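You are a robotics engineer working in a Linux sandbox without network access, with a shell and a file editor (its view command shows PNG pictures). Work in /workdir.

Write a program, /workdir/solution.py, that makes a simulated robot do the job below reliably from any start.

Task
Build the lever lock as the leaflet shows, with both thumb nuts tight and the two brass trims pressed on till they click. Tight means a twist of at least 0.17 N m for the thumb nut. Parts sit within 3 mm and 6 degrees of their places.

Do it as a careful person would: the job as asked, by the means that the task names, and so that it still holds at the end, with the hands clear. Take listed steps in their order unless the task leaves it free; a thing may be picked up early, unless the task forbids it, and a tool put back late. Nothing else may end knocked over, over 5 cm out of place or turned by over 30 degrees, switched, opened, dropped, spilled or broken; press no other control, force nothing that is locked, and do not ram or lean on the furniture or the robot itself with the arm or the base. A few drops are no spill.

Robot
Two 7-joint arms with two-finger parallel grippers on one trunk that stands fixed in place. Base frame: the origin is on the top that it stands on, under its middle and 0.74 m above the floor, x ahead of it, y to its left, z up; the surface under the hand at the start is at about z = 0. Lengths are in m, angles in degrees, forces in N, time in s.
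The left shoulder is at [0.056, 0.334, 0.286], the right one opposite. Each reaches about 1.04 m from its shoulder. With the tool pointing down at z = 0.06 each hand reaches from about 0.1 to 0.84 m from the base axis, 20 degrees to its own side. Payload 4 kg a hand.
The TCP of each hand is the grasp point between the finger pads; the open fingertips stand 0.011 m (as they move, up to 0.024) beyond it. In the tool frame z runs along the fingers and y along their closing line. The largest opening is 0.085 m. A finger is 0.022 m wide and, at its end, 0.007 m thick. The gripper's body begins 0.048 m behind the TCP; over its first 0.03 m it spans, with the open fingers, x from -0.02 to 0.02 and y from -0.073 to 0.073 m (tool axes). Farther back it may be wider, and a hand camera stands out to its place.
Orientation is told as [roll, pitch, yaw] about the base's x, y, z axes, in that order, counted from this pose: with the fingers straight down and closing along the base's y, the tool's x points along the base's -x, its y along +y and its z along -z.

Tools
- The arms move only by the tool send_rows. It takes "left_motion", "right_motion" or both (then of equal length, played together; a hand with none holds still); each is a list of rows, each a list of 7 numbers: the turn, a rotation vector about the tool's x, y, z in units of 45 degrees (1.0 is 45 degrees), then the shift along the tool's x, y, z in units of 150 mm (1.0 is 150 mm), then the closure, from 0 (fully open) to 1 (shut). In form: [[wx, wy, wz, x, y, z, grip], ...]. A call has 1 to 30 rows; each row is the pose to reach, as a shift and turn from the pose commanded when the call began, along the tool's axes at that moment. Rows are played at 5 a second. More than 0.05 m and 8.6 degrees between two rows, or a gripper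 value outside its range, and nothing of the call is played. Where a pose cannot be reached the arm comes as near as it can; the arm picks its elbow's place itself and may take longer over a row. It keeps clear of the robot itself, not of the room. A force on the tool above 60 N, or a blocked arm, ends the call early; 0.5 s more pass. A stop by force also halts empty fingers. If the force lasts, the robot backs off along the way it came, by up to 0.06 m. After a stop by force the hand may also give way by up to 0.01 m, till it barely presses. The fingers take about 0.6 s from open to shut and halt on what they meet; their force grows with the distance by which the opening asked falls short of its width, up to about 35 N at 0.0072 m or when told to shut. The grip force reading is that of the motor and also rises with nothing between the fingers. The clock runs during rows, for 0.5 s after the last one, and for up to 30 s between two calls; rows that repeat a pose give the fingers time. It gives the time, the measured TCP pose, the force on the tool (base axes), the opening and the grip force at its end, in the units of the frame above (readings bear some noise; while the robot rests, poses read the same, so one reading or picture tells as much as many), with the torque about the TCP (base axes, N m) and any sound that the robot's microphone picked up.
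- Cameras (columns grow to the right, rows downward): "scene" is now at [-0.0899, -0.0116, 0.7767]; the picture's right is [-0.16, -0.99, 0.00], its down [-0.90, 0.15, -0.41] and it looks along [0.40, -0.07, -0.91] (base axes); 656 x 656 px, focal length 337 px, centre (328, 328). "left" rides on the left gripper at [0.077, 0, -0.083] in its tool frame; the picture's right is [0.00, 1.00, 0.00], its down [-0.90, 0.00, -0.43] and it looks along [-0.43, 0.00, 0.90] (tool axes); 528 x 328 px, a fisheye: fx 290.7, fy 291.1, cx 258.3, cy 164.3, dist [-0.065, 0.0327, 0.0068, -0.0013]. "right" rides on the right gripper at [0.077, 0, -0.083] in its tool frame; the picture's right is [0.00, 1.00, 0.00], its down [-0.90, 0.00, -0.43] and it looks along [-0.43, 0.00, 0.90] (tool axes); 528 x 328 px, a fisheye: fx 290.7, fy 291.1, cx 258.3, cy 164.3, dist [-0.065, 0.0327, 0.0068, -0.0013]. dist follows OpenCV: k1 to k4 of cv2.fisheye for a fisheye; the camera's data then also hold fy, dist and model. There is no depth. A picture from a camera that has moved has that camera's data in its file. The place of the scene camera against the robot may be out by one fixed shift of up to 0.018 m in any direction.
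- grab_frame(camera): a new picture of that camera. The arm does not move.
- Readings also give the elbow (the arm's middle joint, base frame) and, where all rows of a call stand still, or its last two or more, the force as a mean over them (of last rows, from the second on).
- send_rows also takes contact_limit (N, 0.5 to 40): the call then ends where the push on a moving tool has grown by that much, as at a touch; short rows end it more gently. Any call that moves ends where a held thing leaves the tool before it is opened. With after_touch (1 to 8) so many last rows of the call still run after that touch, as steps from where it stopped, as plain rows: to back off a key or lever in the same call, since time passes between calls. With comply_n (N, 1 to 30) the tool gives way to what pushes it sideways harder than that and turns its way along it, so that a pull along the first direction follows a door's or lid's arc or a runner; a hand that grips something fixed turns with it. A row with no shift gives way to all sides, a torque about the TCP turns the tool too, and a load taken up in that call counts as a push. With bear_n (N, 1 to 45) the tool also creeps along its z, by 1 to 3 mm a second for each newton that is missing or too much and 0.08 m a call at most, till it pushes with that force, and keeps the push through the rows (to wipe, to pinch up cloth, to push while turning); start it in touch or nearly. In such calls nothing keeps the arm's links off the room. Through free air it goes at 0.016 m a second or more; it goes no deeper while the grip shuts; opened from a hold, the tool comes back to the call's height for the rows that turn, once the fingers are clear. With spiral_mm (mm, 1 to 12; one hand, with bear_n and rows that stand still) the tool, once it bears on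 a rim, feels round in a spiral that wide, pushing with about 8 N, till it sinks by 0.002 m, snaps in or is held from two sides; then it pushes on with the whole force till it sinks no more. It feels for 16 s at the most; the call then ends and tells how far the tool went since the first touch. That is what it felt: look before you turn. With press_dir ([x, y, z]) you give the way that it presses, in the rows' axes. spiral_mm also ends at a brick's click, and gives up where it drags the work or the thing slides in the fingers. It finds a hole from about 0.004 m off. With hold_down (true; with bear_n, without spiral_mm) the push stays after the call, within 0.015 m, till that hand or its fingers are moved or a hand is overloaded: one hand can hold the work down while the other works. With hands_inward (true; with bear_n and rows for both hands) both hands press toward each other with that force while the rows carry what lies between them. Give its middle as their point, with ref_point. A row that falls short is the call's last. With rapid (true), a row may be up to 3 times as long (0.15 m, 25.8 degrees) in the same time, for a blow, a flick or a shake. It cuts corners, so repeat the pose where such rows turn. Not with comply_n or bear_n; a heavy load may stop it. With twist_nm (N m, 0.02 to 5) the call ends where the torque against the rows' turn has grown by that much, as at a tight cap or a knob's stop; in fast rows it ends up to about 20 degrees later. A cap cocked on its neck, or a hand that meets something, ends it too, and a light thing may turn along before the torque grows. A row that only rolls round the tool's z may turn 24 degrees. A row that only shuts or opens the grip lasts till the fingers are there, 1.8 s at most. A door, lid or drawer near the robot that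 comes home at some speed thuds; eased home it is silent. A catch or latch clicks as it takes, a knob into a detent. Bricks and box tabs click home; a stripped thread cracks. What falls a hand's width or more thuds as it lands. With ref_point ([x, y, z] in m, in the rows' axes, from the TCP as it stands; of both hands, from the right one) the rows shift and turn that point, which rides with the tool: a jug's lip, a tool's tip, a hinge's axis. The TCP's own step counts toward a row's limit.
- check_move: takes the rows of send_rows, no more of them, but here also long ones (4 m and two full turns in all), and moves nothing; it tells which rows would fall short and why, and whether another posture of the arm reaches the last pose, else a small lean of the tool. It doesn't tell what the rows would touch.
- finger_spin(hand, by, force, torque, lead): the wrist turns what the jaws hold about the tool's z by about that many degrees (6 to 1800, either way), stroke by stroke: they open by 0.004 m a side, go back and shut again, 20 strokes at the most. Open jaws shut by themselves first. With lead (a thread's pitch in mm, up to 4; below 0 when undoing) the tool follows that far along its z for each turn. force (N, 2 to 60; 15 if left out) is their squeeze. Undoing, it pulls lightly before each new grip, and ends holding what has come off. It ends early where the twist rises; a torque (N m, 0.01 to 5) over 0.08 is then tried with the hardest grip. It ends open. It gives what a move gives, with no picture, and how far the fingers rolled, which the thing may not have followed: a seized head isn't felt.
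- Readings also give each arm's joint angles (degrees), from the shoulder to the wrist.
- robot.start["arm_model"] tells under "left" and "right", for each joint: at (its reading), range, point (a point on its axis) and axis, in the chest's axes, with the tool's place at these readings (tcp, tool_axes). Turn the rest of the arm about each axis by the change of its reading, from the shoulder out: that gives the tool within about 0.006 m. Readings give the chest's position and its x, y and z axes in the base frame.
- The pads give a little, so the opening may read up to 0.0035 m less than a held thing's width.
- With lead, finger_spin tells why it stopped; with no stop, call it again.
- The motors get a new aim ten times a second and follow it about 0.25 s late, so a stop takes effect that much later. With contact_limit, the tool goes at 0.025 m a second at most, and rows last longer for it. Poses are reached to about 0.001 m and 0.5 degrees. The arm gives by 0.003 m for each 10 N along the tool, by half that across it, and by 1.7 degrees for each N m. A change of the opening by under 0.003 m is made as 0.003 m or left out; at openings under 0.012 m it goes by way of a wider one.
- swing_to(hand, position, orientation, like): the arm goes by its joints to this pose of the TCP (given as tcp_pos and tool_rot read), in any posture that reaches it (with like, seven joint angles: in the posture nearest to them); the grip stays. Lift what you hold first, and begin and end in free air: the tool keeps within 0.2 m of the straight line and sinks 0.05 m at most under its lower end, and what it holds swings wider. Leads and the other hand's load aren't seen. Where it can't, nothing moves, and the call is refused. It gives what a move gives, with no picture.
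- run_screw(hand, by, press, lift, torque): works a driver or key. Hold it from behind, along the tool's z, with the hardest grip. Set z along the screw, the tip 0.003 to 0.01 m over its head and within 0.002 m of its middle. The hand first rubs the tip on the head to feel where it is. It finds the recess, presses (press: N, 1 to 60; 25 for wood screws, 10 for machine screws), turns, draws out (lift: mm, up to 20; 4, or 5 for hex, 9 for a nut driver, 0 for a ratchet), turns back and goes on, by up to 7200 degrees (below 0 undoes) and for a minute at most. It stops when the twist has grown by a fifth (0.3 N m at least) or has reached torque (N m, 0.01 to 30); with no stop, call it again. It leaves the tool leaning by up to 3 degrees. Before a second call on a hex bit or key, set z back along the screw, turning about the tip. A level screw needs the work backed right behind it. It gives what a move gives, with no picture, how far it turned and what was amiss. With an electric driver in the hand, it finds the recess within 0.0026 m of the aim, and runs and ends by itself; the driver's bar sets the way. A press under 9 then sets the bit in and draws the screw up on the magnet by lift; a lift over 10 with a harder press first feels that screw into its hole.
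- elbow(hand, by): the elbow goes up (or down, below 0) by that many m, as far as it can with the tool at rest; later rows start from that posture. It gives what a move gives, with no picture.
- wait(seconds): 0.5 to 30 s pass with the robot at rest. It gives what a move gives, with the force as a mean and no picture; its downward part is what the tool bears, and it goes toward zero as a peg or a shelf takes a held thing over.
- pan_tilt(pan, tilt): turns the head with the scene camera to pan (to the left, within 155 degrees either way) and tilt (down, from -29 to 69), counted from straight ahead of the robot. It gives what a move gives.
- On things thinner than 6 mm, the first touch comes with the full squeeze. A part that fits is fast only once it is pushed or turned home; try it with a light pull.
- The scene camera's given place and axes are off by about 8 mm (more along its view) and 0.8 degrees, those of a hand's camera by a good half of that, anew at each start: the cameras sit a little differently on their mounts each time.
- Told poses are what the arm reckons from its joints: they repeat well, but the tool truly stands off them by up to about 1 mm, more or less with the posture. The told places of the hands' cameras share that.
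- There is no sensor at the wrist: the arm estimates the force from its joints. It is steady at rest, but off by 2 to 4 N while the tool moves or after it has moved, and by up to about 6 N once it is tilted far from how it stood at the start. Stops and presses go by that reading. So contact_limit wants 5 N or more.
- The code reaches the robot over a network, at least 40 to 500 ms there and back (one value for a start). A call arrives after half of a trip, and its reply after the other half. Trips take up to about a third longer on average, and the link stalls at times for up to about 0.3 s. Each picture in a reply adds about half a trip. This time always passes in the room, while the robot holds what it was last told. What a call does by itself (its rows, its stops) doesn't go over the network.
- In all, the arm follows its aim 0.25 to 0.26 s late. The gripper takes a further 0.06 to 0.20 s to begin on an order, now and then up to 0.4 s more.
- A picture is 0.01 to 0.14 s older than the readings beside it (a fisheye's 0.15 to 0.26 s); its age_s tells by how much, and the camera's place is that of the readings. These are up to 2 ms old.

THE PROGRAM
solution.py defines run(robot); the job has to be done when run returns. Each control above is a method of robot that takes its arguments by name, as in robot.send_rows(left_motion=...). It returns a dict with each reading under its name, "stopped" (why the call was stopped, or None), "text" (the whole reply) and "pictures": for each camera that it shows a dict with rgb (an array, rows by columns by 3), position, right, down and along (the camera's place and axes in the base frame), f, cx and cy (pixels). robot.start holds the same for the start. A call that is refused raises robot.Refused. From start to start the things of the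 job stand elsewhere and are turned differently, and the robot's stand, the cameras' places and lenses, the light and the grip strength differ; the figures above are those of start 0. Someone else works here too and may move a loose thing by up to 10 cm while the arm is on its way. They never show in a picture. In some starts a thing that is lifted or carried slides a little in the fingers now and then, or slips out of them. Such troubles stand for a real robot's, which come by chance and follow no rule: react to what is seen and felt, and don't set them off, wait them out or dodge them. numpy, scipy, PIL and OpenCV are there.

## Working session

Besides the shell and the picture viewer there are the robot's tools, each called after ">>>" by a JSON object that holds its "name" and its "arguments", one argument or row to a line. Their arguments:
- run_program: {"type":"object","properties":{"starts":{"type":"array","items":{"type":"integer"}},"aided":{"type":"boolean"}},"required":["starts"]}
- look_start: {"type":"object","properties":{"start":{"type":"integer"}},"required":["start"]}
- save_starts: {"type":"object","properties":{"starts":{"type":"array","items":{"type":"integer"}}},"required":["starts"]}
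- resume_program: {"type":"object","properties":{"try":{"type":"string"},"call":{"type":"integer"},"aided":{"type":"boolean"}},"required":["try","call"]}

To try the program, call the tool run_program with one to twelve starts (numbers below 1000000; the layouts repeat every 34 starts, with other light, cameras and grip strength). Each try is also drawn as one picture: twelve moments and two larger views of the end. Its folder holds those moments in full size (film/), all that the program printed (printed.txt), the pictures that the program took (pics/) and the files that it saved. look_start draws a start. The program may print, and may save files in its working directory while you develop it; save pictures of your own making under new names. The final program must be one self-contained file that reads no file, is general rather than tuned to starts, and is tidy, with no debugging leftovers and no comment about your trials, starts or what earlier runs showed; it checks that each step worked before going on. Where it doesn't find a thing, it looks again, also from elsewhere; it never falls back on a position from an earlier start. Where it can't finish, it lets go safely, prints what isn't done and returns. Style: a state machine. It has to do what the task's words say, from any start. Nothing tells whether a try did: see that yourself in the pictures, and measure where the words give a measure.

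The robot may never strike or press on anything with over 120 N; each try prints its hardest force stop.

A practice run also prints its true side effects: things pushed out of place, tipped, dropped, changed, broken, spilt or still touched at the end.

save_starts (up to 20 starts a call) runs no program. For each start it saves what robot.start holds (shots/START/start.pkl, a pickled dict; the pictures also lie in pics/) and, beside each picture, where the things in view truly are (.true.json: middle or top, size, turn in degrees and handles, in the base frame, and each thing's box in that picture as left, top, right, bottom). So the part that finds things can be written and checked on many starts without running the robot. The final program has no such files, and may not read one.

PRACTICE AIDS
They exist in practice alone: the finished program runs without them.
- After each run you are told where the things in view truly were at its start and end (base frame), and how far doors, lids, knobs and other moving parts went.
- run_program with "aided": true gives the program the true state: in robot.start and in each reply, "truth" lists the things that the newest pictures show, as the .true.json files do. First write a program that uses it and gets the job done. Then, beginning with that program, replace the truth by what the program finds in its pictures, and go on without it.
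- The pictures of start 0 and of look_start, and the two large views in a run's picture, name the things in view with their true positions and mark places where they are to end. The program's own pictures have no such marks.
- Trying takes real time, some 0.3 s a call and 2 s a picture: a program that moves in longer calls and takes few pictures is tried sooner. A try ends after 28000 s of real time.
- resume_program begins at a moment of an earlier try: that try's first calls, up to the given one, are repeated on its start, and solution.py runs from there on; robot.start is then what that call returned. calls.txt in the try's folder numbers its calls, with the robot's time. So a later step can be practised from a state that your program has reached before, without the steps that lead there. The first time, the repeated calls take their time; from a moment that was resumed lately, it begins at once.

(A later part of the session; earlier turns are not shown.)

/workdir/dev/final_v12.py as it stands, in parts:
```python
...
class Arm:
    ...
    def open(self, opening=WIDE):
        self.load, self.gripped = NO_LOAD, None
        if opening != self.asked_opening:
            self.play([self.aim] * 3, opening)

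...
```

>>> {"name": "run_program", "arguments": {
  "starts": [559,563,564,565,566,567,568,570,571,572]
}}

```text
start 559: the program ran to its end; ended at 1532 s after 779 calls; force stops 0; side effects: none; picture: runs/038_start559/film.png
truly, at the start (base frame, m): latch bolt middle [0.209, 0.197, 0.009], turned 4.0 degrees; latch spring middle [0.243, -0.145, 0.007], turned 13.0 degrees; latch follower middle [0.162, 0.364, 0.011], turned -95.0 degrees; snib slide middle [0.343, 0.336, 0.01], turned -11.0 degrees; dead bolt middle [0.236, 0.256, 0.012], turned 0.0 degrees; red lever plate middle [0.393, 0.153, 0.018], turned -92.0 degrees; blue lever plate middle [0.334, 0.061, 0.018], turned -92.0 degrees; yellow lever plate middle [0.396, 0.247, 0.018], turned -92.0 degrees; green lever plate middle [0.34, 0.249, 0.018], turned -92.0 degrees; purple lever plate middle [0.337, 0.155, 0.018], turned -92.0 degrees; key barrel middle [0.082, 0.486, 0.011], turned 79.0 degrees; spacer sleeve middle [0.344, -0.106, 0.021], turned -118.0 degrees; spacer sleeve middle [0.436, -0.228, 0.013], turned 116.0 degrees; clear lock plate middle [0.055, -0.189, 0.009], turned -12.0 degrees; spindle knob middle [0.211, -0.242, 0.034], turned -15.0 degrees; lever key middle [0.37, -0.06, 0.044], turned -86.0 degrees
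truly, at the end (base frame, m): latch bolt middle [0.224, 0.123, 0.031], turned -91.0 degrees; latch spring middle [0.228, 0.039, 0.029], turned -90.0 degrees; latch follower middle [0.195, 0.066, 0.033], turned -89.0 degrees; snib slide middle [0.161, 0.016, 0.032], turned -90.0 degrees; dead bolt middle [0.185, 0.136, 0.034], turned -90.0 degrees; red lever plate middle [0.185, 0.118, 0.028], turned -90.0 degrees; blue lever plate middle [0.185, 0.118, 0.032], turned -90.0 degrees; yellow lever plate middle [0.185, 0.118, 0.036], turned -90.0 degrees; green lever plate middle [0.185, 0.117, 0.04], turned -90.0 degrees; purple lever plate middle [0.185, 0.118, 0.044], turned -90.0 degrees; key barrel middle [0.16, 0.112, 0.033], turned -90.0 degrees; spacer sleeve middle [0.206, 0.03, 0.035], turned 145.0 degrees; spacer sleeve middle [0.153, 0.147, 0.035], turned 156.0 degrees; clear lock plate middle [0.194, 0.09, 0.056], turned -90.0 degrees; spindle knob middle [0.185, 0.063, 0.059], turned 0.0 degrees; lever key middle [0.159, 0.112, 0.058], turned -90.0 degrees
The lock is built.

start 563: the program ran to its end; ended at 1387 s after 708 calls; force stops 1, the hardest at 60 N; side effects: none; picture: runs/038_start563/film.png
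truly, at the start (base frame, m): latch bolt middle [0.495, 0.768, 0.009], turned -86.0 degrees; latch spring middle [0.338, 0.52, 0.007], turned -53.0 degrees; latch follower middle [0.142, 0.389, 0.011], turned 101.0 degrees; snib slide middle [0.5, 0.636, 0.01], turned 64.0 degrees; dead bolt middle [0.283, 0.796, 0.012], turned -2.0 degrees; red lever plate middle [0.479, 0.408, 0.018], turned -85.0 degrees; blue lever plate middle [0.43, 0.31, 0.018], turned -85.0 degrees; yellow lever plate middle [0.471, 0.502, 0.018], turned -85.0 degrees; green lever plate middle [0.416, 0.498, 0.018], turned -85.0 degrees; purple lever plate middle [0.423, 0.404, 0.018], turned -85.0 degrees; key barrel middle [0.191, 0.43, 0.011], turned -74.0 degrees; spacer sleeve middle [0.256, 0.259, 0.013], turned -129.0 degrees; spacer sleeve middle [0.431, 0.21, 0.013], turned 14.0 degrees; clear lock plate middle [0.229, 0.091, 0.009], turned 161.0 degrees; spindle knob middle [0.213, 0.21, 0.034], turned -85.0 degrees; lever key middle [0.474, 0.141, 0.044], turned -84.0 degrees
truly, at the end (base frame, m): latch bolt middle [0.324, 0.422, 0.031], turned -90.0 degrees; latch spring middle [0.328, 0.339, 0.029], turned 89.0 degrees; latch follower middle [0.295, 0.364, 0.033], turned -94.0 degrees; snib slide middle [0.262, 0.315, 0.032], turned -91.0 degrees; dead bolt middle [0.285, 0.436, 0.034], turned -90.0 degrees; red lever plate middle [0.285, 0.418, 0.028], turned -90.0 degrees; blue lever plate middle [0.285, 0.417, 0.032], turned -90.0 degrees; yellow lever plate middle [0.286, 0.418, 0.036], turned -90.0 degrees; green lever plate middle [0.285, 0.418, 0.04], turned -90.0 degrees; purple lever plate middle [0.285, 0.417, 0.044], turned -90.0 degrees; key barrel middle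 [0.26, 0.412, 0.033], turned -91.0 degrees; spacer sleeve middle [0.305, 0.33, 0.035], turned -121.0 degrees; spacer sleeve middle [0.254, 0.446, 0.035], turned 12.0 degrees; clear lock plate middle [0.293, 0.389, 0.056], turned -90.0 degrees; spindle knob middle [0.285, 0.362, 0.059], turned -4.0 degrees; lever key middle [0.26, 0.412, 0.058], turned -90.0 degrees
The lock is built.

start 564: the program ran to its end; ended at 1599 s after 791 calls; force stops 0; side effects: none; picture: runs/038_start564/film.png
truly, at the start (base frame, m): latch bolt middle [0.159, 0.025, 0.009], turned 6.0 degrees; latch spring middle [0.49, 0.222, 0.007], turned -8.0 degrees; latch follower middle [0.458, -0.179, 0.011], turned -137.0 degrees; snib slide middle [0.139, -0.077, 0.01], turned -123.0 degrees; dead bolt middle [0.071, 0.168, 0.012], turned 102.0 degrees; red lever plate middle [0.384, 0.179, 0.018], turned -8.0 degrees; blue lever plate middle [0.469, 0.11, 0.018], turned -8.0 degrees; yellow lever plate middle [0.291, 0.192, 0.018], turned -8.0 degrees; green lever plate middle [0.283, 0.137, 0.018], turned -8.0 degrees; purple lever plate middle [0.376, 0.123, 0.018], turned -8.0 degrees; key barrel middle [0.559, 0.002, 0.011], turned 8.0 degrees; spacer sleeve middle [0.729, 0.07, 0.013], turned -80.0 degrees; spacer sleeve middle [0.723, 0.126, 0.013], turned 154.0 degrees; clear lock plate middle [0.649, -0.166, 0.009], turned 28.0 degrees; spindle knob middle [0.66, 0.252, 0.034], turned 90.0 degrees; lever key middle [0.606, 0.159, 0.044], turned -3.0 degrees
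truly, at the end (base frame, m): latch bolt middle [0.378, 0.024, 0.031], turned 0.0 degrees; latch spring middle [0.46, 0.028, 0.029], turned 0.0 degrees; latch follower middle [0.434, -0.005, 0.033], turned 0.0 degrees; snib slide middle [0.485, -0.039, 0.032], turned 0.0 degrees; dead bolt middle [0.365, -0.015, 0.034], turned 0.0 degrees; purple lever plate middle [0.383, -0.015, 0.044], turned 0.0 degrees; key barrel middle [0.388, -0.041, 0.033], turned 1.0 degrees; spacer sleeve middle [0.47, 0.004, 0.035], turned -55.0 degrees; clear lock plate middle [0.41, -0.007, 0.056], turned 0.0 degrees; spindle knob middle [0.437, -0.015, 0.059], turned 180.0 degrees; lever key middle [0.388, -0.042, 0.058], turned 0.0 degrees; thumb nut middle [0.47, 0.005, 0.058], turned 88.0 degrees; thumb nut middle [0.354, -0.047, 0.058], turned 121.0 degrees; knob rose middle [0.438, -0.015, 0.055], turned 105.0 degrees; keyhole shield middle [0.388, -0.044, 0.055], turned -3.0 degrees; lever board middle [0.38, 0.151, 0.008], turned -8.0 degrees
spring: it slipped out of the right hand
snib: it slipped out of the left hand
key: it slipped out of the left hand
The lock is built.

start 565: the program ran to its end; ended at 1374 s after 706 calls; force stops 0; side effects: none; picture: runs/038_start565/film.png
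truly, at the start (base frame, m): latch bolt middle [0.323, 0.568, 0.009], turned 89.0 degrees; latch spring middle [0.498, 0.607, 0.007], turned -41.0 degrees; latch follower middle [0.23, 0.768, 0.011], turned 5.0 degrees; snib slide middle [0.172, 0.645, 0.01], turned 10.0 degrees; dead bolt middle [-0.001, 0.578, 0.012], turned 156.0 degrees; red lever plate middle [0.484, 0.38, 0.018], turned -91.0 degrees; blue lever plate middle [0.426, 0.287, 0.018], turned -91.0 degrees; yellow lever plate middle [0.486, 0.474, 0.018], turned -91.0 degrees; green lever plate middle [0.43, 0.475, 0.018], turned -91.0 degrees; purple lever plate middle [0.428, 0.381, 0.018], turned -91.0 degrees; key barrel middle [0.383, 0.66, 0.011], turned 60.0 degrees; spacer sleeve middle [0.19, 0.336, 0.013], turned -78.0 degrees; spacer sleeve middle [0.114, 0.198, 0.013], turned -91.0 degrees; clear lock plate middle [0.29, 0.179, 0.009], turned -86.0 degrees; spindle knob middle [0.58, 0.123, 0.034], turned -93.0 degrees; lever key middle [0.463, 0.175, 0.044], turned -87.0 degrees
truly, at the end (base frame, m): latch bolt middle [0.325, 0.422, 0.031], turned -90.0 degrees; latch spring middle [0.328, 0.339, 0.029], turned 91.0 degrees; latch follower middle [0.294, 0.364, 0.033], turned -91.0 degrees; snib slide middle [0.262, 0.315, 0.032], turned -91.0 degrees; dead bolt middle [0.286, 0.435, 0.034], turned -90.0 degrees; yellow lever plate middle [0.285, 0.418, 0.036], turned -91.0 degrees; green lever plate middle [0.285, 0.417, 0.04], turned -90.0 degrees; purple lever plate middle [0.285, 0.417, 0.044], turned -90.0 degrees; key barrel middle [0.26, 0.412, 0.033], turned -91.0 degrees; spacer sleeve middle [0.305, 0.33, 0.035], turned -41.0 degrees; spacer sleeve middle [0.253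, 0.446, 0.035], turned -58.0 degrees; clear lock plate middle [0.293, 0.389, 0.056], turned -90.0 degrees; spindle knob middle [0.284, 0.361, 0.059], turned 0.0 degrees; lever key middle [0.26, 0.412, 0.058], turned -89.0 degrees; thumb nut middle [0.253, 0.446, 0.058], turned -37.0 degrees; thumb nut middle [0.305, 0.33, 0.058], turned 160.0 degrees
The lock is built.

start 566: the program ran to its end; ended at 1631 s after 856 calls; force stops 0; side effects: none; picture: runs/038_start566/film.png
truly, at the start (base frame, m): latch bolt middle [0.299, 0.601, 0.009], turned 5.0 degrees; latch spring middle [0.162, 0.532, 0.007], turned -78.0 degrees; latch follower middle [0.282, 0.724, 0.011], turned 56.0 degrees; snib slide middle [0.312, 0.521, 0.01], turned 68.0 degrees; dead bolt middle [0.385, 0.764, 0.012], turned 1.0 degrees; red lever plate middle [0.431, 0.363, 0.018], turned -94.0 degrees; blue lever plate middle [0.368, 0.274, 0.018], turned -94.0 degrees; yellow lever plate middle [0.438, 0.457, 0.018], turned -94.0 degrees; green lever plate middle [0.383, 0.461, 0.018], turned -94.0 degrees; purple lever plate middle [0.375, 0.367, 0.018], turned -94.0 degrees; key barrel middle [0.204, 0.475, 0.011], turned -12.0 degrees; spacer sleeve middle [0.428, -0.025, 0.013], turned -57.0 degrees; spacer sleeve middle [0.389, 0.017, 0.013], turned -78.0 degrees; clear lock plate middle [0.197, 0.064, 0.009], turned 15.0 degrees; spindle knob middle [0.295, 0.194, 0.034], turned 91.0 degrees; lever key middle [0.44, 0.132, 0.044], turned -89.0 degrees
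truly, at the end (base frame, m): latch bolt middle [0.274, 0.372, 0.031], turned -90.0 degrees; latch spring middle [0.278, 0.289, 0.029], turned 90.0 degrees; latch follower middle [0.245, 0.315, 0.033], turned -90.0 degrees; snib slide middle [0.212, 0.265, 0.032], turned -91.0 degrees; dead bolt middle [0.235, 0.385, 0.034], turned -90.0 degrees; red lever plate middle [0.235, 0.367, 0.028], turned -90.0 degrees; blue lever plate middle [0.235, 0.367, 0.032], turned -90.0 degrees; yellow lever plate middle [0.235, 0.367, 0.036], turned -90.0 degrees; green lever plate middle [0.235, 0.367, 0.04], turned -90.0 degrees; purple lever plate middle [0.235, 0.368, 0.044], turned -90.0 degrees; key barrel middle [0.209, 0.362, 0.033], turned -90.0 degrees; spacer sleeve middle [0.255, 0.28, 0.035], turned -39.0 degrees; spacer sleeve middle [0.204, 0.396, 0.035], turned -56.0 degrees; clear lock plate middle [0.243, 0.339, 0.056], turned -90.0 degrees; spindle knob middle [0.235, 0.312, 0.059], turned 90.0 degrees; lever key middle [0.21, 0.362, 0.058], turned -90.0 degrees
snib: it slipped out of the left hand
oval trim: it slipped out of the left hand
round trim: it slipped out of the left hand
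The lock is built.

start 567: the program ran to its end; ended at 1738 s after 729 calls; force stops 0; side effects: none; picture: runs/038_start567/film.png
truly, at the start (base frame, m): latch bolt middle [0.161, -0.029, 0.009], turned 29.0 degrees; latch spring middle [0.425, -0.129, 0.007], turned 11.0 degrees; latch follower middle [0.024, -0.145, 0.011], turned -58.0 degrees; snib slide middle [0.224, 0.075, 0.01], turned 55.0 degrees; dead bolt middle [0.207, -0.173, 0.012], turned -153.0 degrees; red lever plate middle [0.403, 0.196, 0.018], turned -1.0 degrees; blue lever plate middle [0.496, 0.139, 0.018], turned -1.0 degrees; yellow lever plate middle [0.309, 0.197, 0.018], turned -1.0 degrees; green lever plate middle [0.308, 0.141, 0.018], turned -1.0 degrees; purple lever plate middle [0.402, 0.14, 0.018], turned -1.0 degrees; key barrel middle [0.123, 0.086, 0.011], turned 97.0 degrees; spacer sleeve middle [0.701, 0.033, 0.013], turned -32.0 degrees; spacer sleeve middle [0.607, 0.055, 0.013], turned 175.0 degrees; clear lock plate middle [0.642, -0.105, 0.009], turned -53.0 degrees; spindle knob middle [0.719, 0.111, 0.042], turned -27.0 degrees; lever key middle [0.636, 0.182, 0.044], turned 0.0 degrees
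truly, at the end (base frame, m): latch bolt middle [0.378, 0.024, 0.031], turned 0.0 degrees; latch spring middle [0.46, 0.028, 0.029], turned 0.0 degrees; latch follower middle [0.436, -0.005, 0.033], turned 0.0 degrees; snib slide middle [0.485, -0.04, 0.032], turned 0.0 degrees; dead bolt middle [0.365, -0.016, 0.034], turned 0.0 degrees; green lever plate middle [0.383, -0.015, 0.04], turned 0.0 degrees; purple lever plate middle [0.383, -0.015, 0.044], turned 0.0 degrees; key barrel middle [0.389, -0.041, 0.033], turned -2.0 degrees; spacer sleeve middle [0.47, 0.005, 0.035], turned 0.0 degrees; clear lock plate middle [0.411, -0.007, 0.056], turned 0.0 degrees; spindle knob middle [0.438, -0.015, 0.059], turned -90.0 degrees; lever key middle [0.389, -0.042, 0.058], turned 1.0 degrees; thumb nut middle [0.47, 0.005, 0.058], turned -74.0 degrees; thumb nut middle [0.354, -0.047, 0.058], turned 67.0 degrees; knob rose middle [0.439, -0.015, 0.055], turned 27.0 degrees; keyhole shield middle [0.389, -0.045, 0.055], turned 2.0 degrees
thumb nut: it did not run down tight
The lock is built.

start 568: the program ran to its end; ended at 1451 s after 715 calls; force stops 0; side effects: none; picture: runs/038_start568/film.png
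truly, at the start (base frame, m): latch bolt middle [0.189, -0.203, 0.009], turned 12.0 degrees; latch spring middle [0.573, 0.193, 0.007], turned 112.0 degrees; latch follower middle [0.251, -0.086, 0.011], turned -134.0 degrees; snib slide middle [0.255, -0.002, 0.01], turned 28.0 degrees; dead bolt middle [0.125, 0.076, 0.012], turned -151.0 degrees; red lever plate middle [0.411, 0.176, 0.018], turned -6.0 degrees; blue lever plate middle [0.498, 0.111, 0.018], turned -6.0 degrees; yellow lever plate middle [0.317, 0.186, 0.018], turned -6.0 degrees; green lever plate middle [0.311, 0.13, 0.018], turned -6.0 degrees; purple lever plate middle [0.405, 0.12, 0.018], turned -6.0 degrees; key barrel middle [0.227, 0.178, 0.011], turned -57.0 degrees; spacer sleeve middle [0.558, 0.045, 0.013], turned -146.0 degrees; spacer sleeve middle [0.776, 0.001, 0.013], turned 134.0 degrees; clear lock plate middle [0.614, -0.102, 0.009], turned 153.0 degrees; spindle knob middle [0.669, 0.026, 0.034], turned -162.0 degrees; lever key middle [0.615, 0.171, 0.044], turned 0.0 degrees
truly, at the end (base frame, m): latch bolt middle [0.378, 0.024, 0.031], turned 0.0 degrees; latch spring middle [0.46, 0.028, 0.029], turned -180.0 degrees; latch follower middle [0.436, -0.005, 0.033], turned 1.0 degrees; snib slide middle [0.485, -0.039, 0.032], turned 1.0 degrees; dead bolt middle [0.365, -0.015, 0.034], turned 0.0 degrees; green lever plate middle [0.383, -0.015, 0.04], turned 0.0 degrees; purple lever plate middle [0.383, -0.015, 0.044], turned 0.0 degrees; key barrel middle [0.388, -0.04, 0.033], turned 0.0 degrees; spacer sleeve middle [0.47, 0.004, 0.035], turned -91.0 degrees; clear lock plate middle [0.41, -0.006, 0.056], turned 0.0 degrees; spindle knob middle [0.438,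 -0.015, 0.059], turned 180.0 degrees; lever key middle [0.388, -0.041, 0.058], turned 0.0 degrees; thumb nut middle [0.354, -0.047, 0.058], turned 148.0 degrees; thumb nut middle [0.47, 0.005, 0.058], turned 175.0 degrees; knob rose middle [0.439, -0.014, 0.055], turned 170.0 degrees; keyhole shield middle [0.389, -0.044, 0.055], turned -2.0 degrees
thumb nut: the right arm was stopped on its way
thumb nut: the right arm was stopped on its way
The lock is built.

start 570: the program ran to its end; ended at 1480 s after 789 calls; force stops 0; side effects: none; picture: runs/038_start570/film.png
truly, at the start (base frame, m): latch bolt middle [0.299, 0.639, 0.009], turned -76.0 degrees; latch spring middle [0.605, 0.145, 0.007], turned 174.0 degrees; latch follower middle [0.125, 0.61, 0.011], turned 28.0 degrees; snib slide middle [0.405, 0.569, 0.01], turned 142.0 degrees; dead bolt middle [0.327, 0.793, 0.012], turned -5.0 degrees; red lever plate middle [0.497, 0.397, 0.018], turned -92.0 degrees; blue lever plate middle [0.438, 0.305, 0.018], turned -92.0 degrees; yellow lever plate middle [0.5, 0.491, 0.018], turned -92.0 degrees; green lever plate middle [0.444, 0.493, 0.018], turned -92.0 degrees; purple lever plate middle [0.441, 0.399, 0.018], turned -92.0 degrees; key barrel middle [0.157, 0.663, 0.011], turned -11.0 degrees; spacer sleeve middle [0.189, 0.319, 0.013], turned -105.0 degrees; spacer sleeve middle [0.425, 0.162, 0.021], turned -137.0 degrees; clear lock plate middle [0.176, 0.118, 0.009], turned 13.0 degrees; spindle knob middle [0.49, 0.149, 0.042], turned 155.0 degrees; lever key middle [0.478, 0.195, 0.044], turned -100.0 degrees
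truly, at the end (base frame, m): latch bolt middle [0.324, 0.422, 0.031], turned -90.0 degrees; latch spring middle [0.328, 0.339, 0.029], turned 90.0 degrees; latch follower middle [0.294, 0.364, 0.033], turned -91.0 degrees; snib slide middle [0.262, 0.315, 0.032], turned -90.0 degrees; dead bolt middle [0.285, 0.435, 0.034], turned -90.0 degrees; red lever plate middle [0.285, 0.418, 0.028], turned -90.0 degrees; blue lever plate middle [0.285, 0.417, 0.032], turned -90.0 degrees; yellow lever plate middle [0.286, 0.418, 0.036], turned -91.0 degrees; green lever plate middle [0.286, 0.418, 0.04], turned -90.0 degrees; purple lever plate middle [0.285, 0.417, 0.044], turned -90.0 degrees; key barrel middle [0.26, 0.412, 0.033], turned -90.0 degrees; spacer sleeve middle [0.305, 0.33, 0.035], turned -63.0 degrees; spacer sleeve middle [0.253, 0.446, 0.035], turned -113.0 degrees; clear lock plate middle [0.293, 0.389, 0.056], turned -90.0 degrees; spindle knob middle [0.284, 0.362, 0.059], turned 180.0 degrees; lever key middle [0.26, 0.412, 0.058], turned -90.0 degrees
latch bolt: it slipped out of the left hand
The lock is built.

start 571: the program ran to its end; ended at 1446 s after 706 calls; force stops 0; side effects: none; picture: runs/038_start571/film.png
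truly, at the start (base frame, m): latch bolt middle [0.437, 0.115, 0.009], turned 43.0 degrees; latch spring middle [0.543, -0.367, 0.007], turned 111.0 degrees; latch follower middle [0.135, -0.125, 0.011], turned -64.0 degrees; snib slide middle [0.241, 0.108, 0.01], turned -15.0 degrees; dead bolt middle [0.079, -0.03, 0.012], turned -95.0 degrees; red lever plate middle [0.476, -0.113, 0.018], turned -89.0 degrees; blue lever plate middle [0.422, -0.209, 0.018], turned -89.0 degrees; yellow lever plate middle [0.473, -0.019, 0.018], turned -89.0 degrees; green lever plate middle [0.417, -0.021, 0.018], turned -89.0 degrees; purple lever plate middle [0.42, -0.115, 0.018], turned -89.0 degrees; key barrel middle [0.174, -0.03, 0.011], turned -54.0 degrees; spacer sleeve middle [0.138, -0.36, 0.013], turned 0.0 degrees; spacer sleeve middle [0.237, -0.232, 0.013], turned 10.0 degrees; clear lock plate middle [0.301, -0.338, 0.009], turned -89.0 degrees; spindle knob middle [0.464, -0.438, 0.034], turned -52.0 degrees; lever key middle [0.471, -0.315, 0.044], turned -90.0 degrees
truly, at the end (base frame, m): latch bolt middle [0.324, -0.078, 0.031], turned -89.0 degrees; latch spring middle [0.328, -0.16, 0.029], turned -91.0 degrees; latch follower middle [0.295, -0.135, 0.033], turned -90.0 degrees; snib slide middle [0.261, -0.185, 0.032], turned -90.0 degrees; dead bolt middle [0.285, -0.065, 0.034], turned -90.0 degrees; red lever plate middle [0.285, -0.083, 0.028], turned -91.0 degrees; blue lever plate middle [0.285, -0.083, 0.032], turned -91.0 degrees; yellow lever plate middle [0.286, -0.083, 0.036], turned -90.0 degrees; green lever plate middle [0.285, -0.082, 0.04], turned -90.0 degrees; purple lever plate middle [0.285, -0.083, 0.044], turned -90.0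 degrees; key barrel middle [0.259, -0.088, 0.033], turned -90.0 degrees; spacer sleeve middle [0.305, -0.17, 0.035], turned 105.0 degrees; spacer sleeve middle [0.253, -0.053, 0.035], turned 28.0 degrees; clear lock plate middle [0.293, -0.111, 0.056], turned -90.0 degrees; spindle knob middle [0.285, -0.138, 0.059], turned 0.0 degrees; lever key middle [0.26, -0.088, 0.058], turned -90.0 degrees
The lock is built.

start 572: the program ran to its end; ended at 1404 s after 740 calls; force stops 0; side effects: none; picture: runs/038_start572/film.png
truly, at the start (base frame, m): latch bolt middle [0.218, 0.053, 0.009], turned 77.0 degrees; latch spring middle [0.28, 0.051, 0.007], turned -44.0 degrees; latch follower middle [0.208, -0.062, 0.011], turned 142.0 degrees; snib slide middle [0.138, 0.178, 0.01], turned -120.0 degrees; dead bolt middle [0.282, -0.086, 0.012], turned 80.0 degrees; red lever plate middle [0.427, 0.191, 0.018], turned 5.0 degrees; blue lever plate middle [0.525, 0.143, 0.018], turned 5.0 degrees; yellow lever plate middle [0.333, 0.183, 0.018], turned 5.0 degrees; green lever plate middle [0.338, 0.128, 0.018], turned 5.0 degrees; purple lever plate middle [0.431, 0.135, 0.018], turned 5.0 degrees; key barrel middle [0.045, 0.118, 0.011], turned -26.0 degrees; spacer sleeve middle [0.683, 0.256, 0.013], turned -132.0 degrees; spacer sleeve middle [0.539, -0.039, 0.013], turned 117.0 degrees; clear lock plate middle [0.709, -0.093, 0.009], turned -52.0 degrees; spindle knob middle [0.715, 0.071, 0.034], turned 78.0 degrees; lever key middle [0.619, 0.175, 0.044], turned 1.0 degrees
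truly, at the end (base frame, m): latch bolt middle [0.378, 0.024, 0.031], turned 0.0 degrees; latch spring middle [0.46, 0.028, 0.029], turned 0.0 degrees; snib slide middle [0.485, -0.039, 0.032], turned 1.0 degrees; dead bolt middle [0.365, -0.016, 0.034], turned 0.0 degrees; green lever plate middle [0.383, -0.015, 0.04], turned 0.0 degrees; purple lever plate middle [0.383, -0.015, 0.044], turned 0.0 degrees; key barrel middle [0.388, -0.041, 0.033], turned -1.0 degrees; spacer sleeve middle [0.47, 0.005, 0.035], turned -135.0 degrees; clear lock plate middle [0.41, -0.006, 0.056], turned 0.0 degrees; spindle knob middle [0.439, -0.014, 0.059], turned 90.0 degrees; lever key middle [0.388, -0.042, 0.058], turned 2.0 degrees; thumb nut middle [0.47, 0.005, 0.058], turned 68.0 degrees; thumb nut middle [0.354, -0.047, 0.058], turned -114.0 degrees; knob rose middle [0.438, -0.014, 0.055], turned 39.0 degrees; keyhole shield middle [0.388, -0.045, 0.055], turned 1.0 degrees; lever board middle [0.429, 0.163, 0.008], turned 5.0 degrees
key barrel: it slipped out of the right hand
The lock is built.
```

```bash
cd /workdir; ls runs/038_start567 runs/038_start567/film; ls runs/038_start567/pics | wc -l; python -c "
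from PIL import Image
print(Image.open('runs/038_start567/film.png').size)"; grep -n -i -e "60" runs/038_start563/calls.txt | grep -i -e stop -e force | head; sed -n 1,12p runs/038_start563/calls.txt | cut -c1-200
```

```text
runs/038_start567:
calls.txt
film
film.png
pics
printed.txt
solution.py

runs/038_start567/film:
00_0s.png
01_70s.png
02_106s.png
03_172s.png
04_269s.png
05_387s.png
06_601s.png
07_782s.png
08_984s.png
09_1214s.png
10_1419s.png
11_1738s.png
162
(1280, 1000)
1 11.7 s swing_to
2 12.1 s grab_frame
3 21.0 s swing_to
4 21.4 s grab_frame
5 31.0 s swing_to
6 31.4 s grab_frame
7 37.2 s swing_to
8 37.6 s grab_frame
9 41.4 s swing_to
10 41.8 s grab_frame
11 46.7 s swing_to
12 47.1 s grab_frame
```

View /workdir/runs/038_start567/film.png

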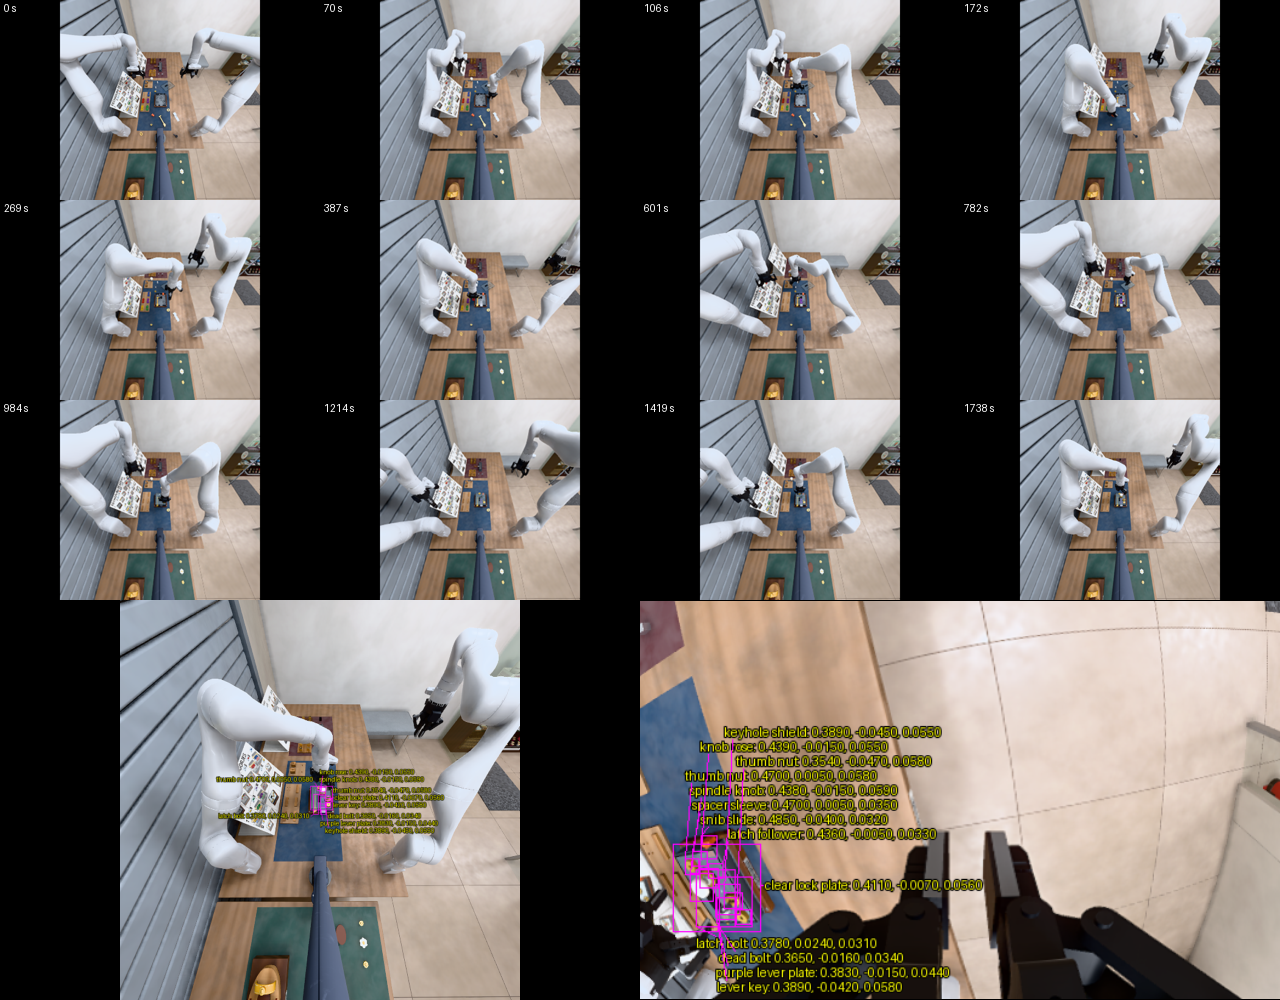

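```bash
cd /workdir && export OMP_NUM_THREADS=1; python - <<'EOF'
import glob,cv2,numpy as np,os
ims=[]
for d in sorted(glob.glob('/workdir/runs/038_*')):
    f=sorted(glob.glob(d+'/pics/*.png'))[-1]; im=cv2.resize(cv2.rotate(cv2.imread(f),cv2.ROTATE_180),None,fx=1.25,fy=1.25,interpolation=cv2.INTER_CUBIC)
    cv2.putText(im,os.path.basename(d)+' '+os.path.basename(f),(3,16),0,0.6,(0,255,255),2); ims.append(im)
while len(ims)%3: ims.append(ims[0]*0)
cv2.imwrite('/workdir/v/m.png',np.vstack([np.hstack(ims[i:i+3]) for i in range(0,len(ims),3)]))
EOF
awk '{t=$2; if(NR>1) printf "%s:%s:%s(%.0f) ", $1,$2,substr($4,1,4),t-p; p=t}' runs/038_start567/calls.txt | tr ' ' '\n' | awk -F: '$2>800 && $2<1480' | tr '\n' ' '; echo; grep -v -e "swing_to$" -e "grab_frame$" -e "send_rows$" runs/038_start563/calls.txt | head -60 | cut -c1-150
```

```text
413:801.6:send(4) 414:802.9:send(1) 415:804.0:send(1) 416:806.1:send(2) 417:807.8:send(2) 418:809.3:send(2) 419:811.6:send(2) 420:812.4:grab(1) 421:833.8:send(21) 422:837.0:swin(3) 423:838.8:send(2) 424:839.5:grab(1) 425:841.5:send(2) 426:843.0:send(2) 427:845.7:send(3) 428:847.6:send(2) 429:849.6:send(2) 430:851.5:send(2) 431:853.0:swin(2) 432:854.4:swin(1) 433:855.9:swin(2) 434:857.4:swin(2) 435:858.8:swin(1) 436:860.3:swin(2) 437:861.4:send(1) 438:862.1:grab(1) 439:864.0:send(2) 440:866.3:send(2) 441:868.0:send(2) 442:871.5:send(4) 443:878.8:send(7) 444:886.3:send(8) 445:893.8:send(8) 446:901.1:send(7) 447:908.6:send(8) 448:916.1:send(8) 449:923.6:send(8) 450:930.9:send(7) 451:938.4:send(8) 452:946.0:send(8) 453:953.7:send(8) 454:961.4:send(8) 455:968.9:send(8) 456:976.4:send(8) 457:983.9:send(8) 458:991.4:send(8) 459:999.1:send(8) 460:1006.6:send(8) 461:1014.2:send(8) 462:1021.7:send(8) 463:1029.0:send(7) 464:1036.5:send(8) 465:1044.0:send(8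) 466:1051.5:send(8) 467:1058.8:send(7) 468:1059.9:send(1) 469:1061.6:send(2) 470:1063.3:send(2) 471:1064.8:send(2) 472:1067.3:send(2) 473:1092.2:send(25) 474:1094.9:swin(3) 475:1096.6:send(2) 476:1097.3:grab(1) 477:1124.8:send(28) 478:1129.2:swin(4) 479:1132.5:swin(3) 480:1134.2:send(2) 481:1134.9:grab(1) 482:1136.9:send(2) 483:1138.3:send(1) 484:1141.2:send(3) 485:1142.9:send(2) 486:1144.6:send(2) 487:1146.0:send(1) 488:1147.3:swin(1) 489:1148.7:swin(1) 490:1150.3:swin(2) 491:1151.7:swin(1) 492:1153.1:swin(1) 493:1154.7:swin(2) 494:1156.1:swin(1) 495:1157.5:swin(1) 496:1158.9:swin(1) 497:1160.3:swin(1) 498:1161.7:swin(1) 499:1162.8:send(1) 500:1163.5:grab(1) 501:1165.4:send(2) 502:1168.1:send(3) 503:1169.9:send(2) 504:1173.5:send(4) 505:1181.0:send(8) 506:1188.3:send(7) 507:1190.6:send(2) 508:1192.9:send(2) 509:1194.2:send(1) 510:1196.3:swin(2) 511:1197.8:swin(2) 512:1199.7:send(2) 513:1200.4:grab(1) 514:1201.7:send(1) 515:1203.6:swin(2) 516:1206.6:swin(3) 517:1207.3:grab(1) 518:1210.1:send(3) 519:1214.3:swin(4) 520:1217.5:swin(3) 521:1218.8:send(1) 522:1219.6:grab(1) 523:1221.5:send(2) 524:1222.8:send(1) 525:1225.8:send(3) 526:1227.7:send(2) 527:1229.6:send(2) 528:1230.7:send(1) 529:1234.2:send(4) 530:1241.5:send(7) 531:1249.0:send(8) 532:1256.5:send(8) 533:1264.0:send(8) 534:1271.3:send(7) 535:1278.9:send(8) 536:1286.2:send(7) 537:1293.7:send(8) 538:1301.0:send(7) 539:1308.9:send(8) 540:1316.8:send(8) 541:1324.3:send(8) 542:1331.8:send(8) 543:1339.3:send(8) 544:1347.4:send(8) 545:1355.9:send(8) 546:1363.4:send(8) 547:1370.9:send(8) 548:1378.6:send(8) 549:1386.3:send(8) 550:1393.6:send(7) 551:1400.9:send(7) 552:1408.6:send(8) 553:1416.3:send(8) 554:1417.4:send(1) 555:1419.1:send(2) 556:1420.9:send(2) 557:1422.4:send(2) 558:1424.3:send(2) 559:1425.6:send(1) 560:1427.8:swin(2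) 561:1430.7:swin(3) 562:1433.2:send(2) 563:1433.9:grab(1) 564:1435.9:send(2) 565:1437.5:send(2) 566:1439.8:send(2) 567:1441.5:send(2) 568:1443.4:send(2) 569:1444.7:send(1) 570:1446.4:swin(2) 571:1448.0:swin(2) 572:1449.7:swin(2) 573:1451.3:swin(2) 574:1453.0:swin(2) 575:1454.7:swin(2) 576:1456.3:swin(2) 577:1458.0:swin(2) 578:1459.6:swin(2) 579:1461.4:swin(2) 580:1463.0:swin(2) 581:1464.7:swin(2) 582:1466.2:send(2) 583:1466.9:grab(1) 584:1468.6:send(2) 585:1471.3:send(3) 586:1473.1:send(2) 587:1474.2:send(1) 588:1475.9:send(2) 589:1477.6:send(2) 590:1479.2:send(2) 
```

View /workdir/v/m.png

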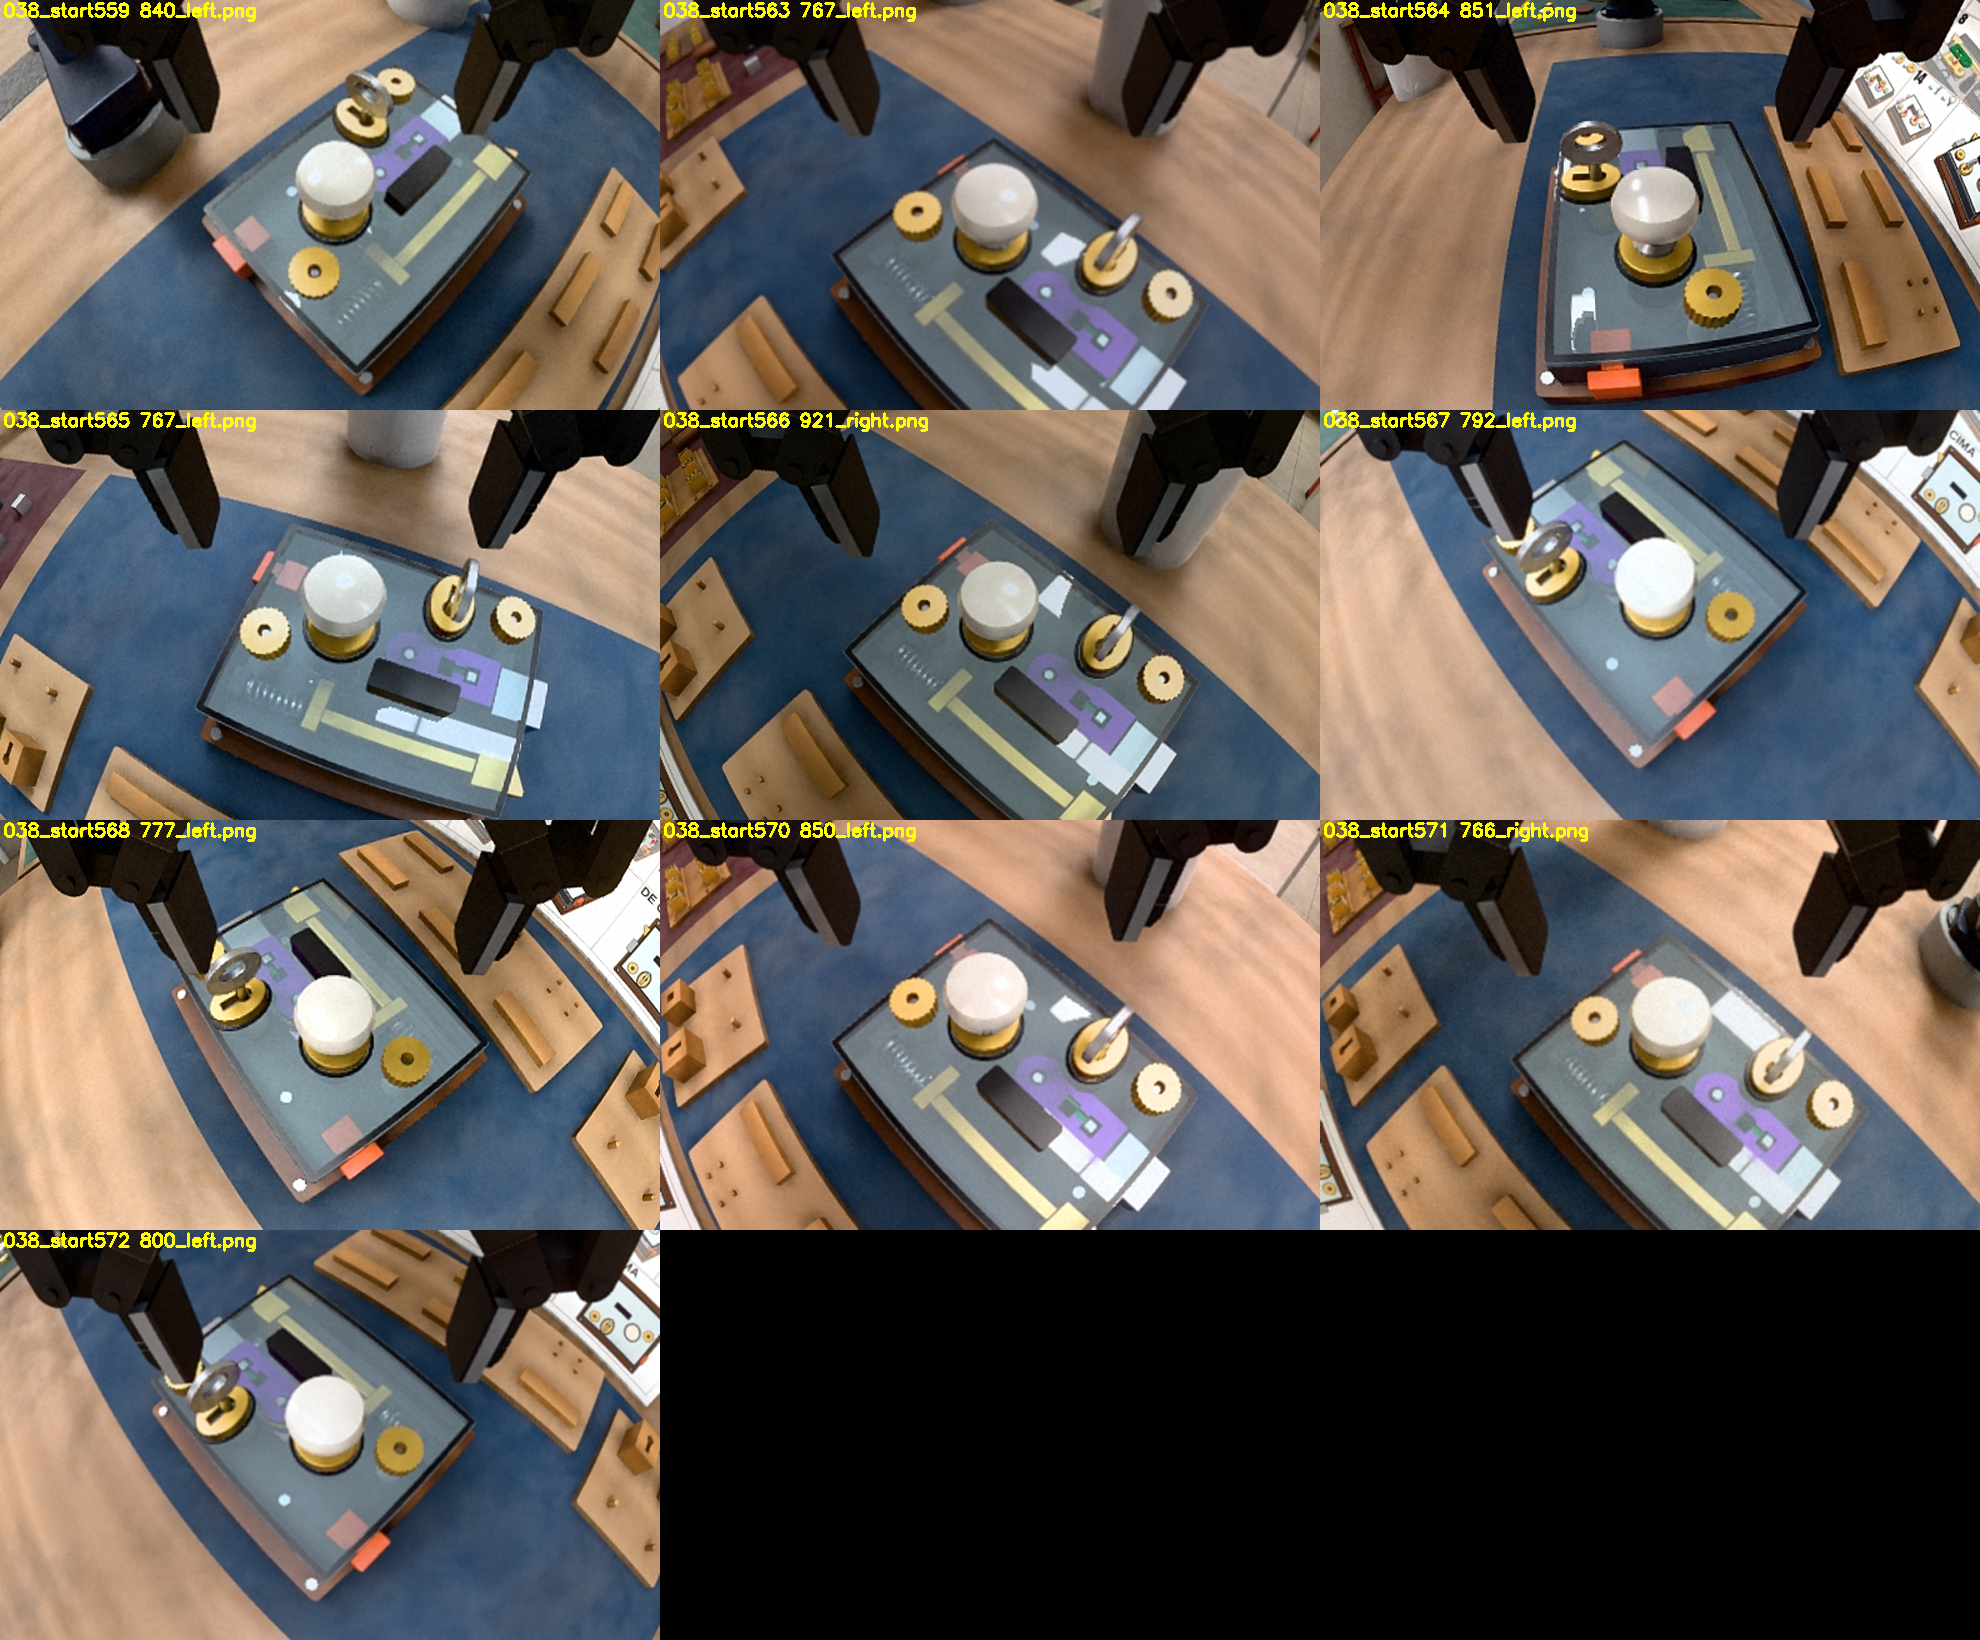

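```bash
cd /workdir && tail -42 runs/038_start563/calls.txt | awk '{t=$2; if(NR>1) printf "%s:%s(%.1f) ", $1,substr($4,1,4),t-p; p=t}'; echo; tail -42 runs/038_start565/calls.txt | awk '{t=$2; if(NR>1) printf "%s:%s(%.1f) ", $1,substr($4,1,4),t-p; p=t}'; echo; grep -A26 "centre [-1N]" runs/035_start487/log.txt | cut -c1-220; for f in runs/03[3457]*/log.txt; do grep -H -e "!!" $f | grep -e "60 N" -e "force on" | cut -c1-60 | head -2; done; grep -h "centred" runs/03[3457]*/log.txt | awk '{printf "%s ",$4}'
```

```text
668:send(2.2) 669:grab(0.4) 670:send(1.4) 671:grab(0.4) 672:send(2.3) 673:grab(0.3) 674:send(2.3) 675:grab(0.4) 676:send(1.0) 677:swin(1.3) 678:swin(1.2) 679:swin(1.2) 680:swin(1.1) 681:swin(1.2) 682:send(1.0) 683:grab(0.4) 684:send(1.4) 685:send(6.6) 686:send(0.8) 687:send(1.0) 688:send(1.0) 689:send(1.0) 690:send(1.0) 691:send(0.9) 692:send(1.0) 693:send(1.0) 694:send(1.0) 695:send(1.0) 696:send(1.0) 697:send(1.0) 698:send(0.9) 699:send(1.0) 700:send(1.0) 701:send(1.4) 702:send(1.0) 703:send(0.8) 704:send(1.8) 705:send(1.4) 706:send(1.2) 707:send(1.6) 708:grab(0.4) 
666:grab(0.3) 667:send(2.3) 668:grab(0.4) 669:send(1.2) 670:swin(1.2) 671:swin(1.1) 672:swin(1.1) 673:swin(1.2) 674:swin(1.0) 675:swin(1.2) 676:swin(1.1) 677:swin(1.2) 678:swin(1.1) 679:swin(1.2) 680:swin(1.1) 681:swin(1.1) 682:swin(1.2) 683:send(0.9) 684:grab(0.4) 685:send(1.6) 686:send(6.6) 687:send(0.8) 688:send(1.0) 689:send(1.0) 690:send(1.0) 691:send(1.0) 692:send(1.0) 693:send(1.0) 694:send(1.0) 695:send(1.0) 696:send(1.0) 697:send(1.0) 698:send(0.9) 699:send(1.4) 700:send(1.0) 701:send(0.8) 702:send(1.8) 703:send(1.4) 704:send(1.2) 705:send(1.6) 706:grab(0.4) 
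698 1424s >> centre 19
698 1424s centre 1
699 1425s ~centre 0.00 0.22 35.60
700 1426s ~centre 1.44 0.09 35.60
701 1427s ~centre 2.89 0.01 35.60
702 1428s ~centre 4.33 0.02 35.60
703 1430s !! send_rows stopped in row 2 (left hand): the force on the tool passed its limit at 60 N (the readings are from after the stop); the commanded pose is now the measured one ['stops so far: 1, the hardest at 60 
703 1430s ~centre 5.78 0.09 35.60
704 1430s !! send_rows None ['stops so far: 1, the hardest at 60 N']
704 1430s ~centre 7.22 0.05 35.60
705 1432s !! send_rows None ['stops so far: 1, the hardest at 60 N']
705 1432s ~centre 8.67 0.03 35.60
706 1432s !! send_rows None ['stops so far: 1, the hardest at 60 N']
706 1432s ~centre 10.11 -0.02 35.60
707 1434s !! send_rows None ['stops so far: 1, the hardest at 60 N']
707 1434s ~centre 11.56 0.01 35.60
708 1434s !! send_rows None ['stops so far: 1, the hardest at 60 N']
708 1434s ~centre 13.00 -0.06 35.60
709 1436s !! send_rows None ['stops so far: 1, the hardest at 60 N']
709 1436s ~centre 14.44 -0.14 35.60
710 1437s !! send_rows None ['stops so far: 1, the hardest at 60 N']
710 1437s ~centre 15.89 -0.10 35.60
711 1438s !! send_rows None ['stops so far: 1, the hardest at 60 N']
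711 1438s ~centre 17.33 -0.08 35.60
712 1439s !! send_rows None ['stops so far: 1, the hardest at 60 N']
712 1439s ~centre 18.78 -0.11 35.60
713 1440s !! send_rows None ['stops so far: 1, the hardest at 60 N']
713 1440s ~centre 20.22 -0.28 35.60
714 1441s !! send_rows None ['stops so far: 1, the hardest at 60 N']
714 1441s ~centre 21.67 -0.40 35.60
714 1441s centred 7.74
715 1442s !! send_rows None ['stops so far: 1, the hardest at 60 N']
716 1443s !! send_rows None ['stops so far: 1, the hardest at 60 N']
716 1443s >> release 19
717 1444s !! send_rows None ['stops so far: 1, the hardest at 60 N']
718 1446s !! send_rows None ['stops so far: 1, the hardest at 60 N']
719 1447s !! send_rows None ['stops so far: 1, the hardest at 60 N']
720 1448s !! send_rows None ['stops so far: 1, the hardest at 60 N']
721 1450s !! send_rows None ['stops so far: 1, the hardest at 60 N']
721 1450s >> inspect 19
722 1450s sits 1.54 [0.46 -0.22 -0.34] [-0.08 0.17 0.18]
722 1450s >> accept 19
722 1450s >> note_done 19
722 1450s >> choose 20
722 1450s >> finish 20
runs/034_start423/log.txt:761 1852s !! send_rows stopped in 
runs/034_start423/log.txt:762 1853s !! send_rows None ['stop
runs/035_start487/log.txt:703 1430s !! send_rows stopped in 
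runs/035_start487/log.txt:704 1430s !! send_rows None ['stop
-1.13 -1.23 4.61 1.88 1.53 2.09 3.56 1.83 0.35 1.86 0.43 -1.08 0.66 1.95 3.62 8.87 -8.28 0.79 1.68 -1.83 7.74 -3.84 3.30 2.62 2.37 1.81 0.45 2.18 1.54 1.55 0.47 
```

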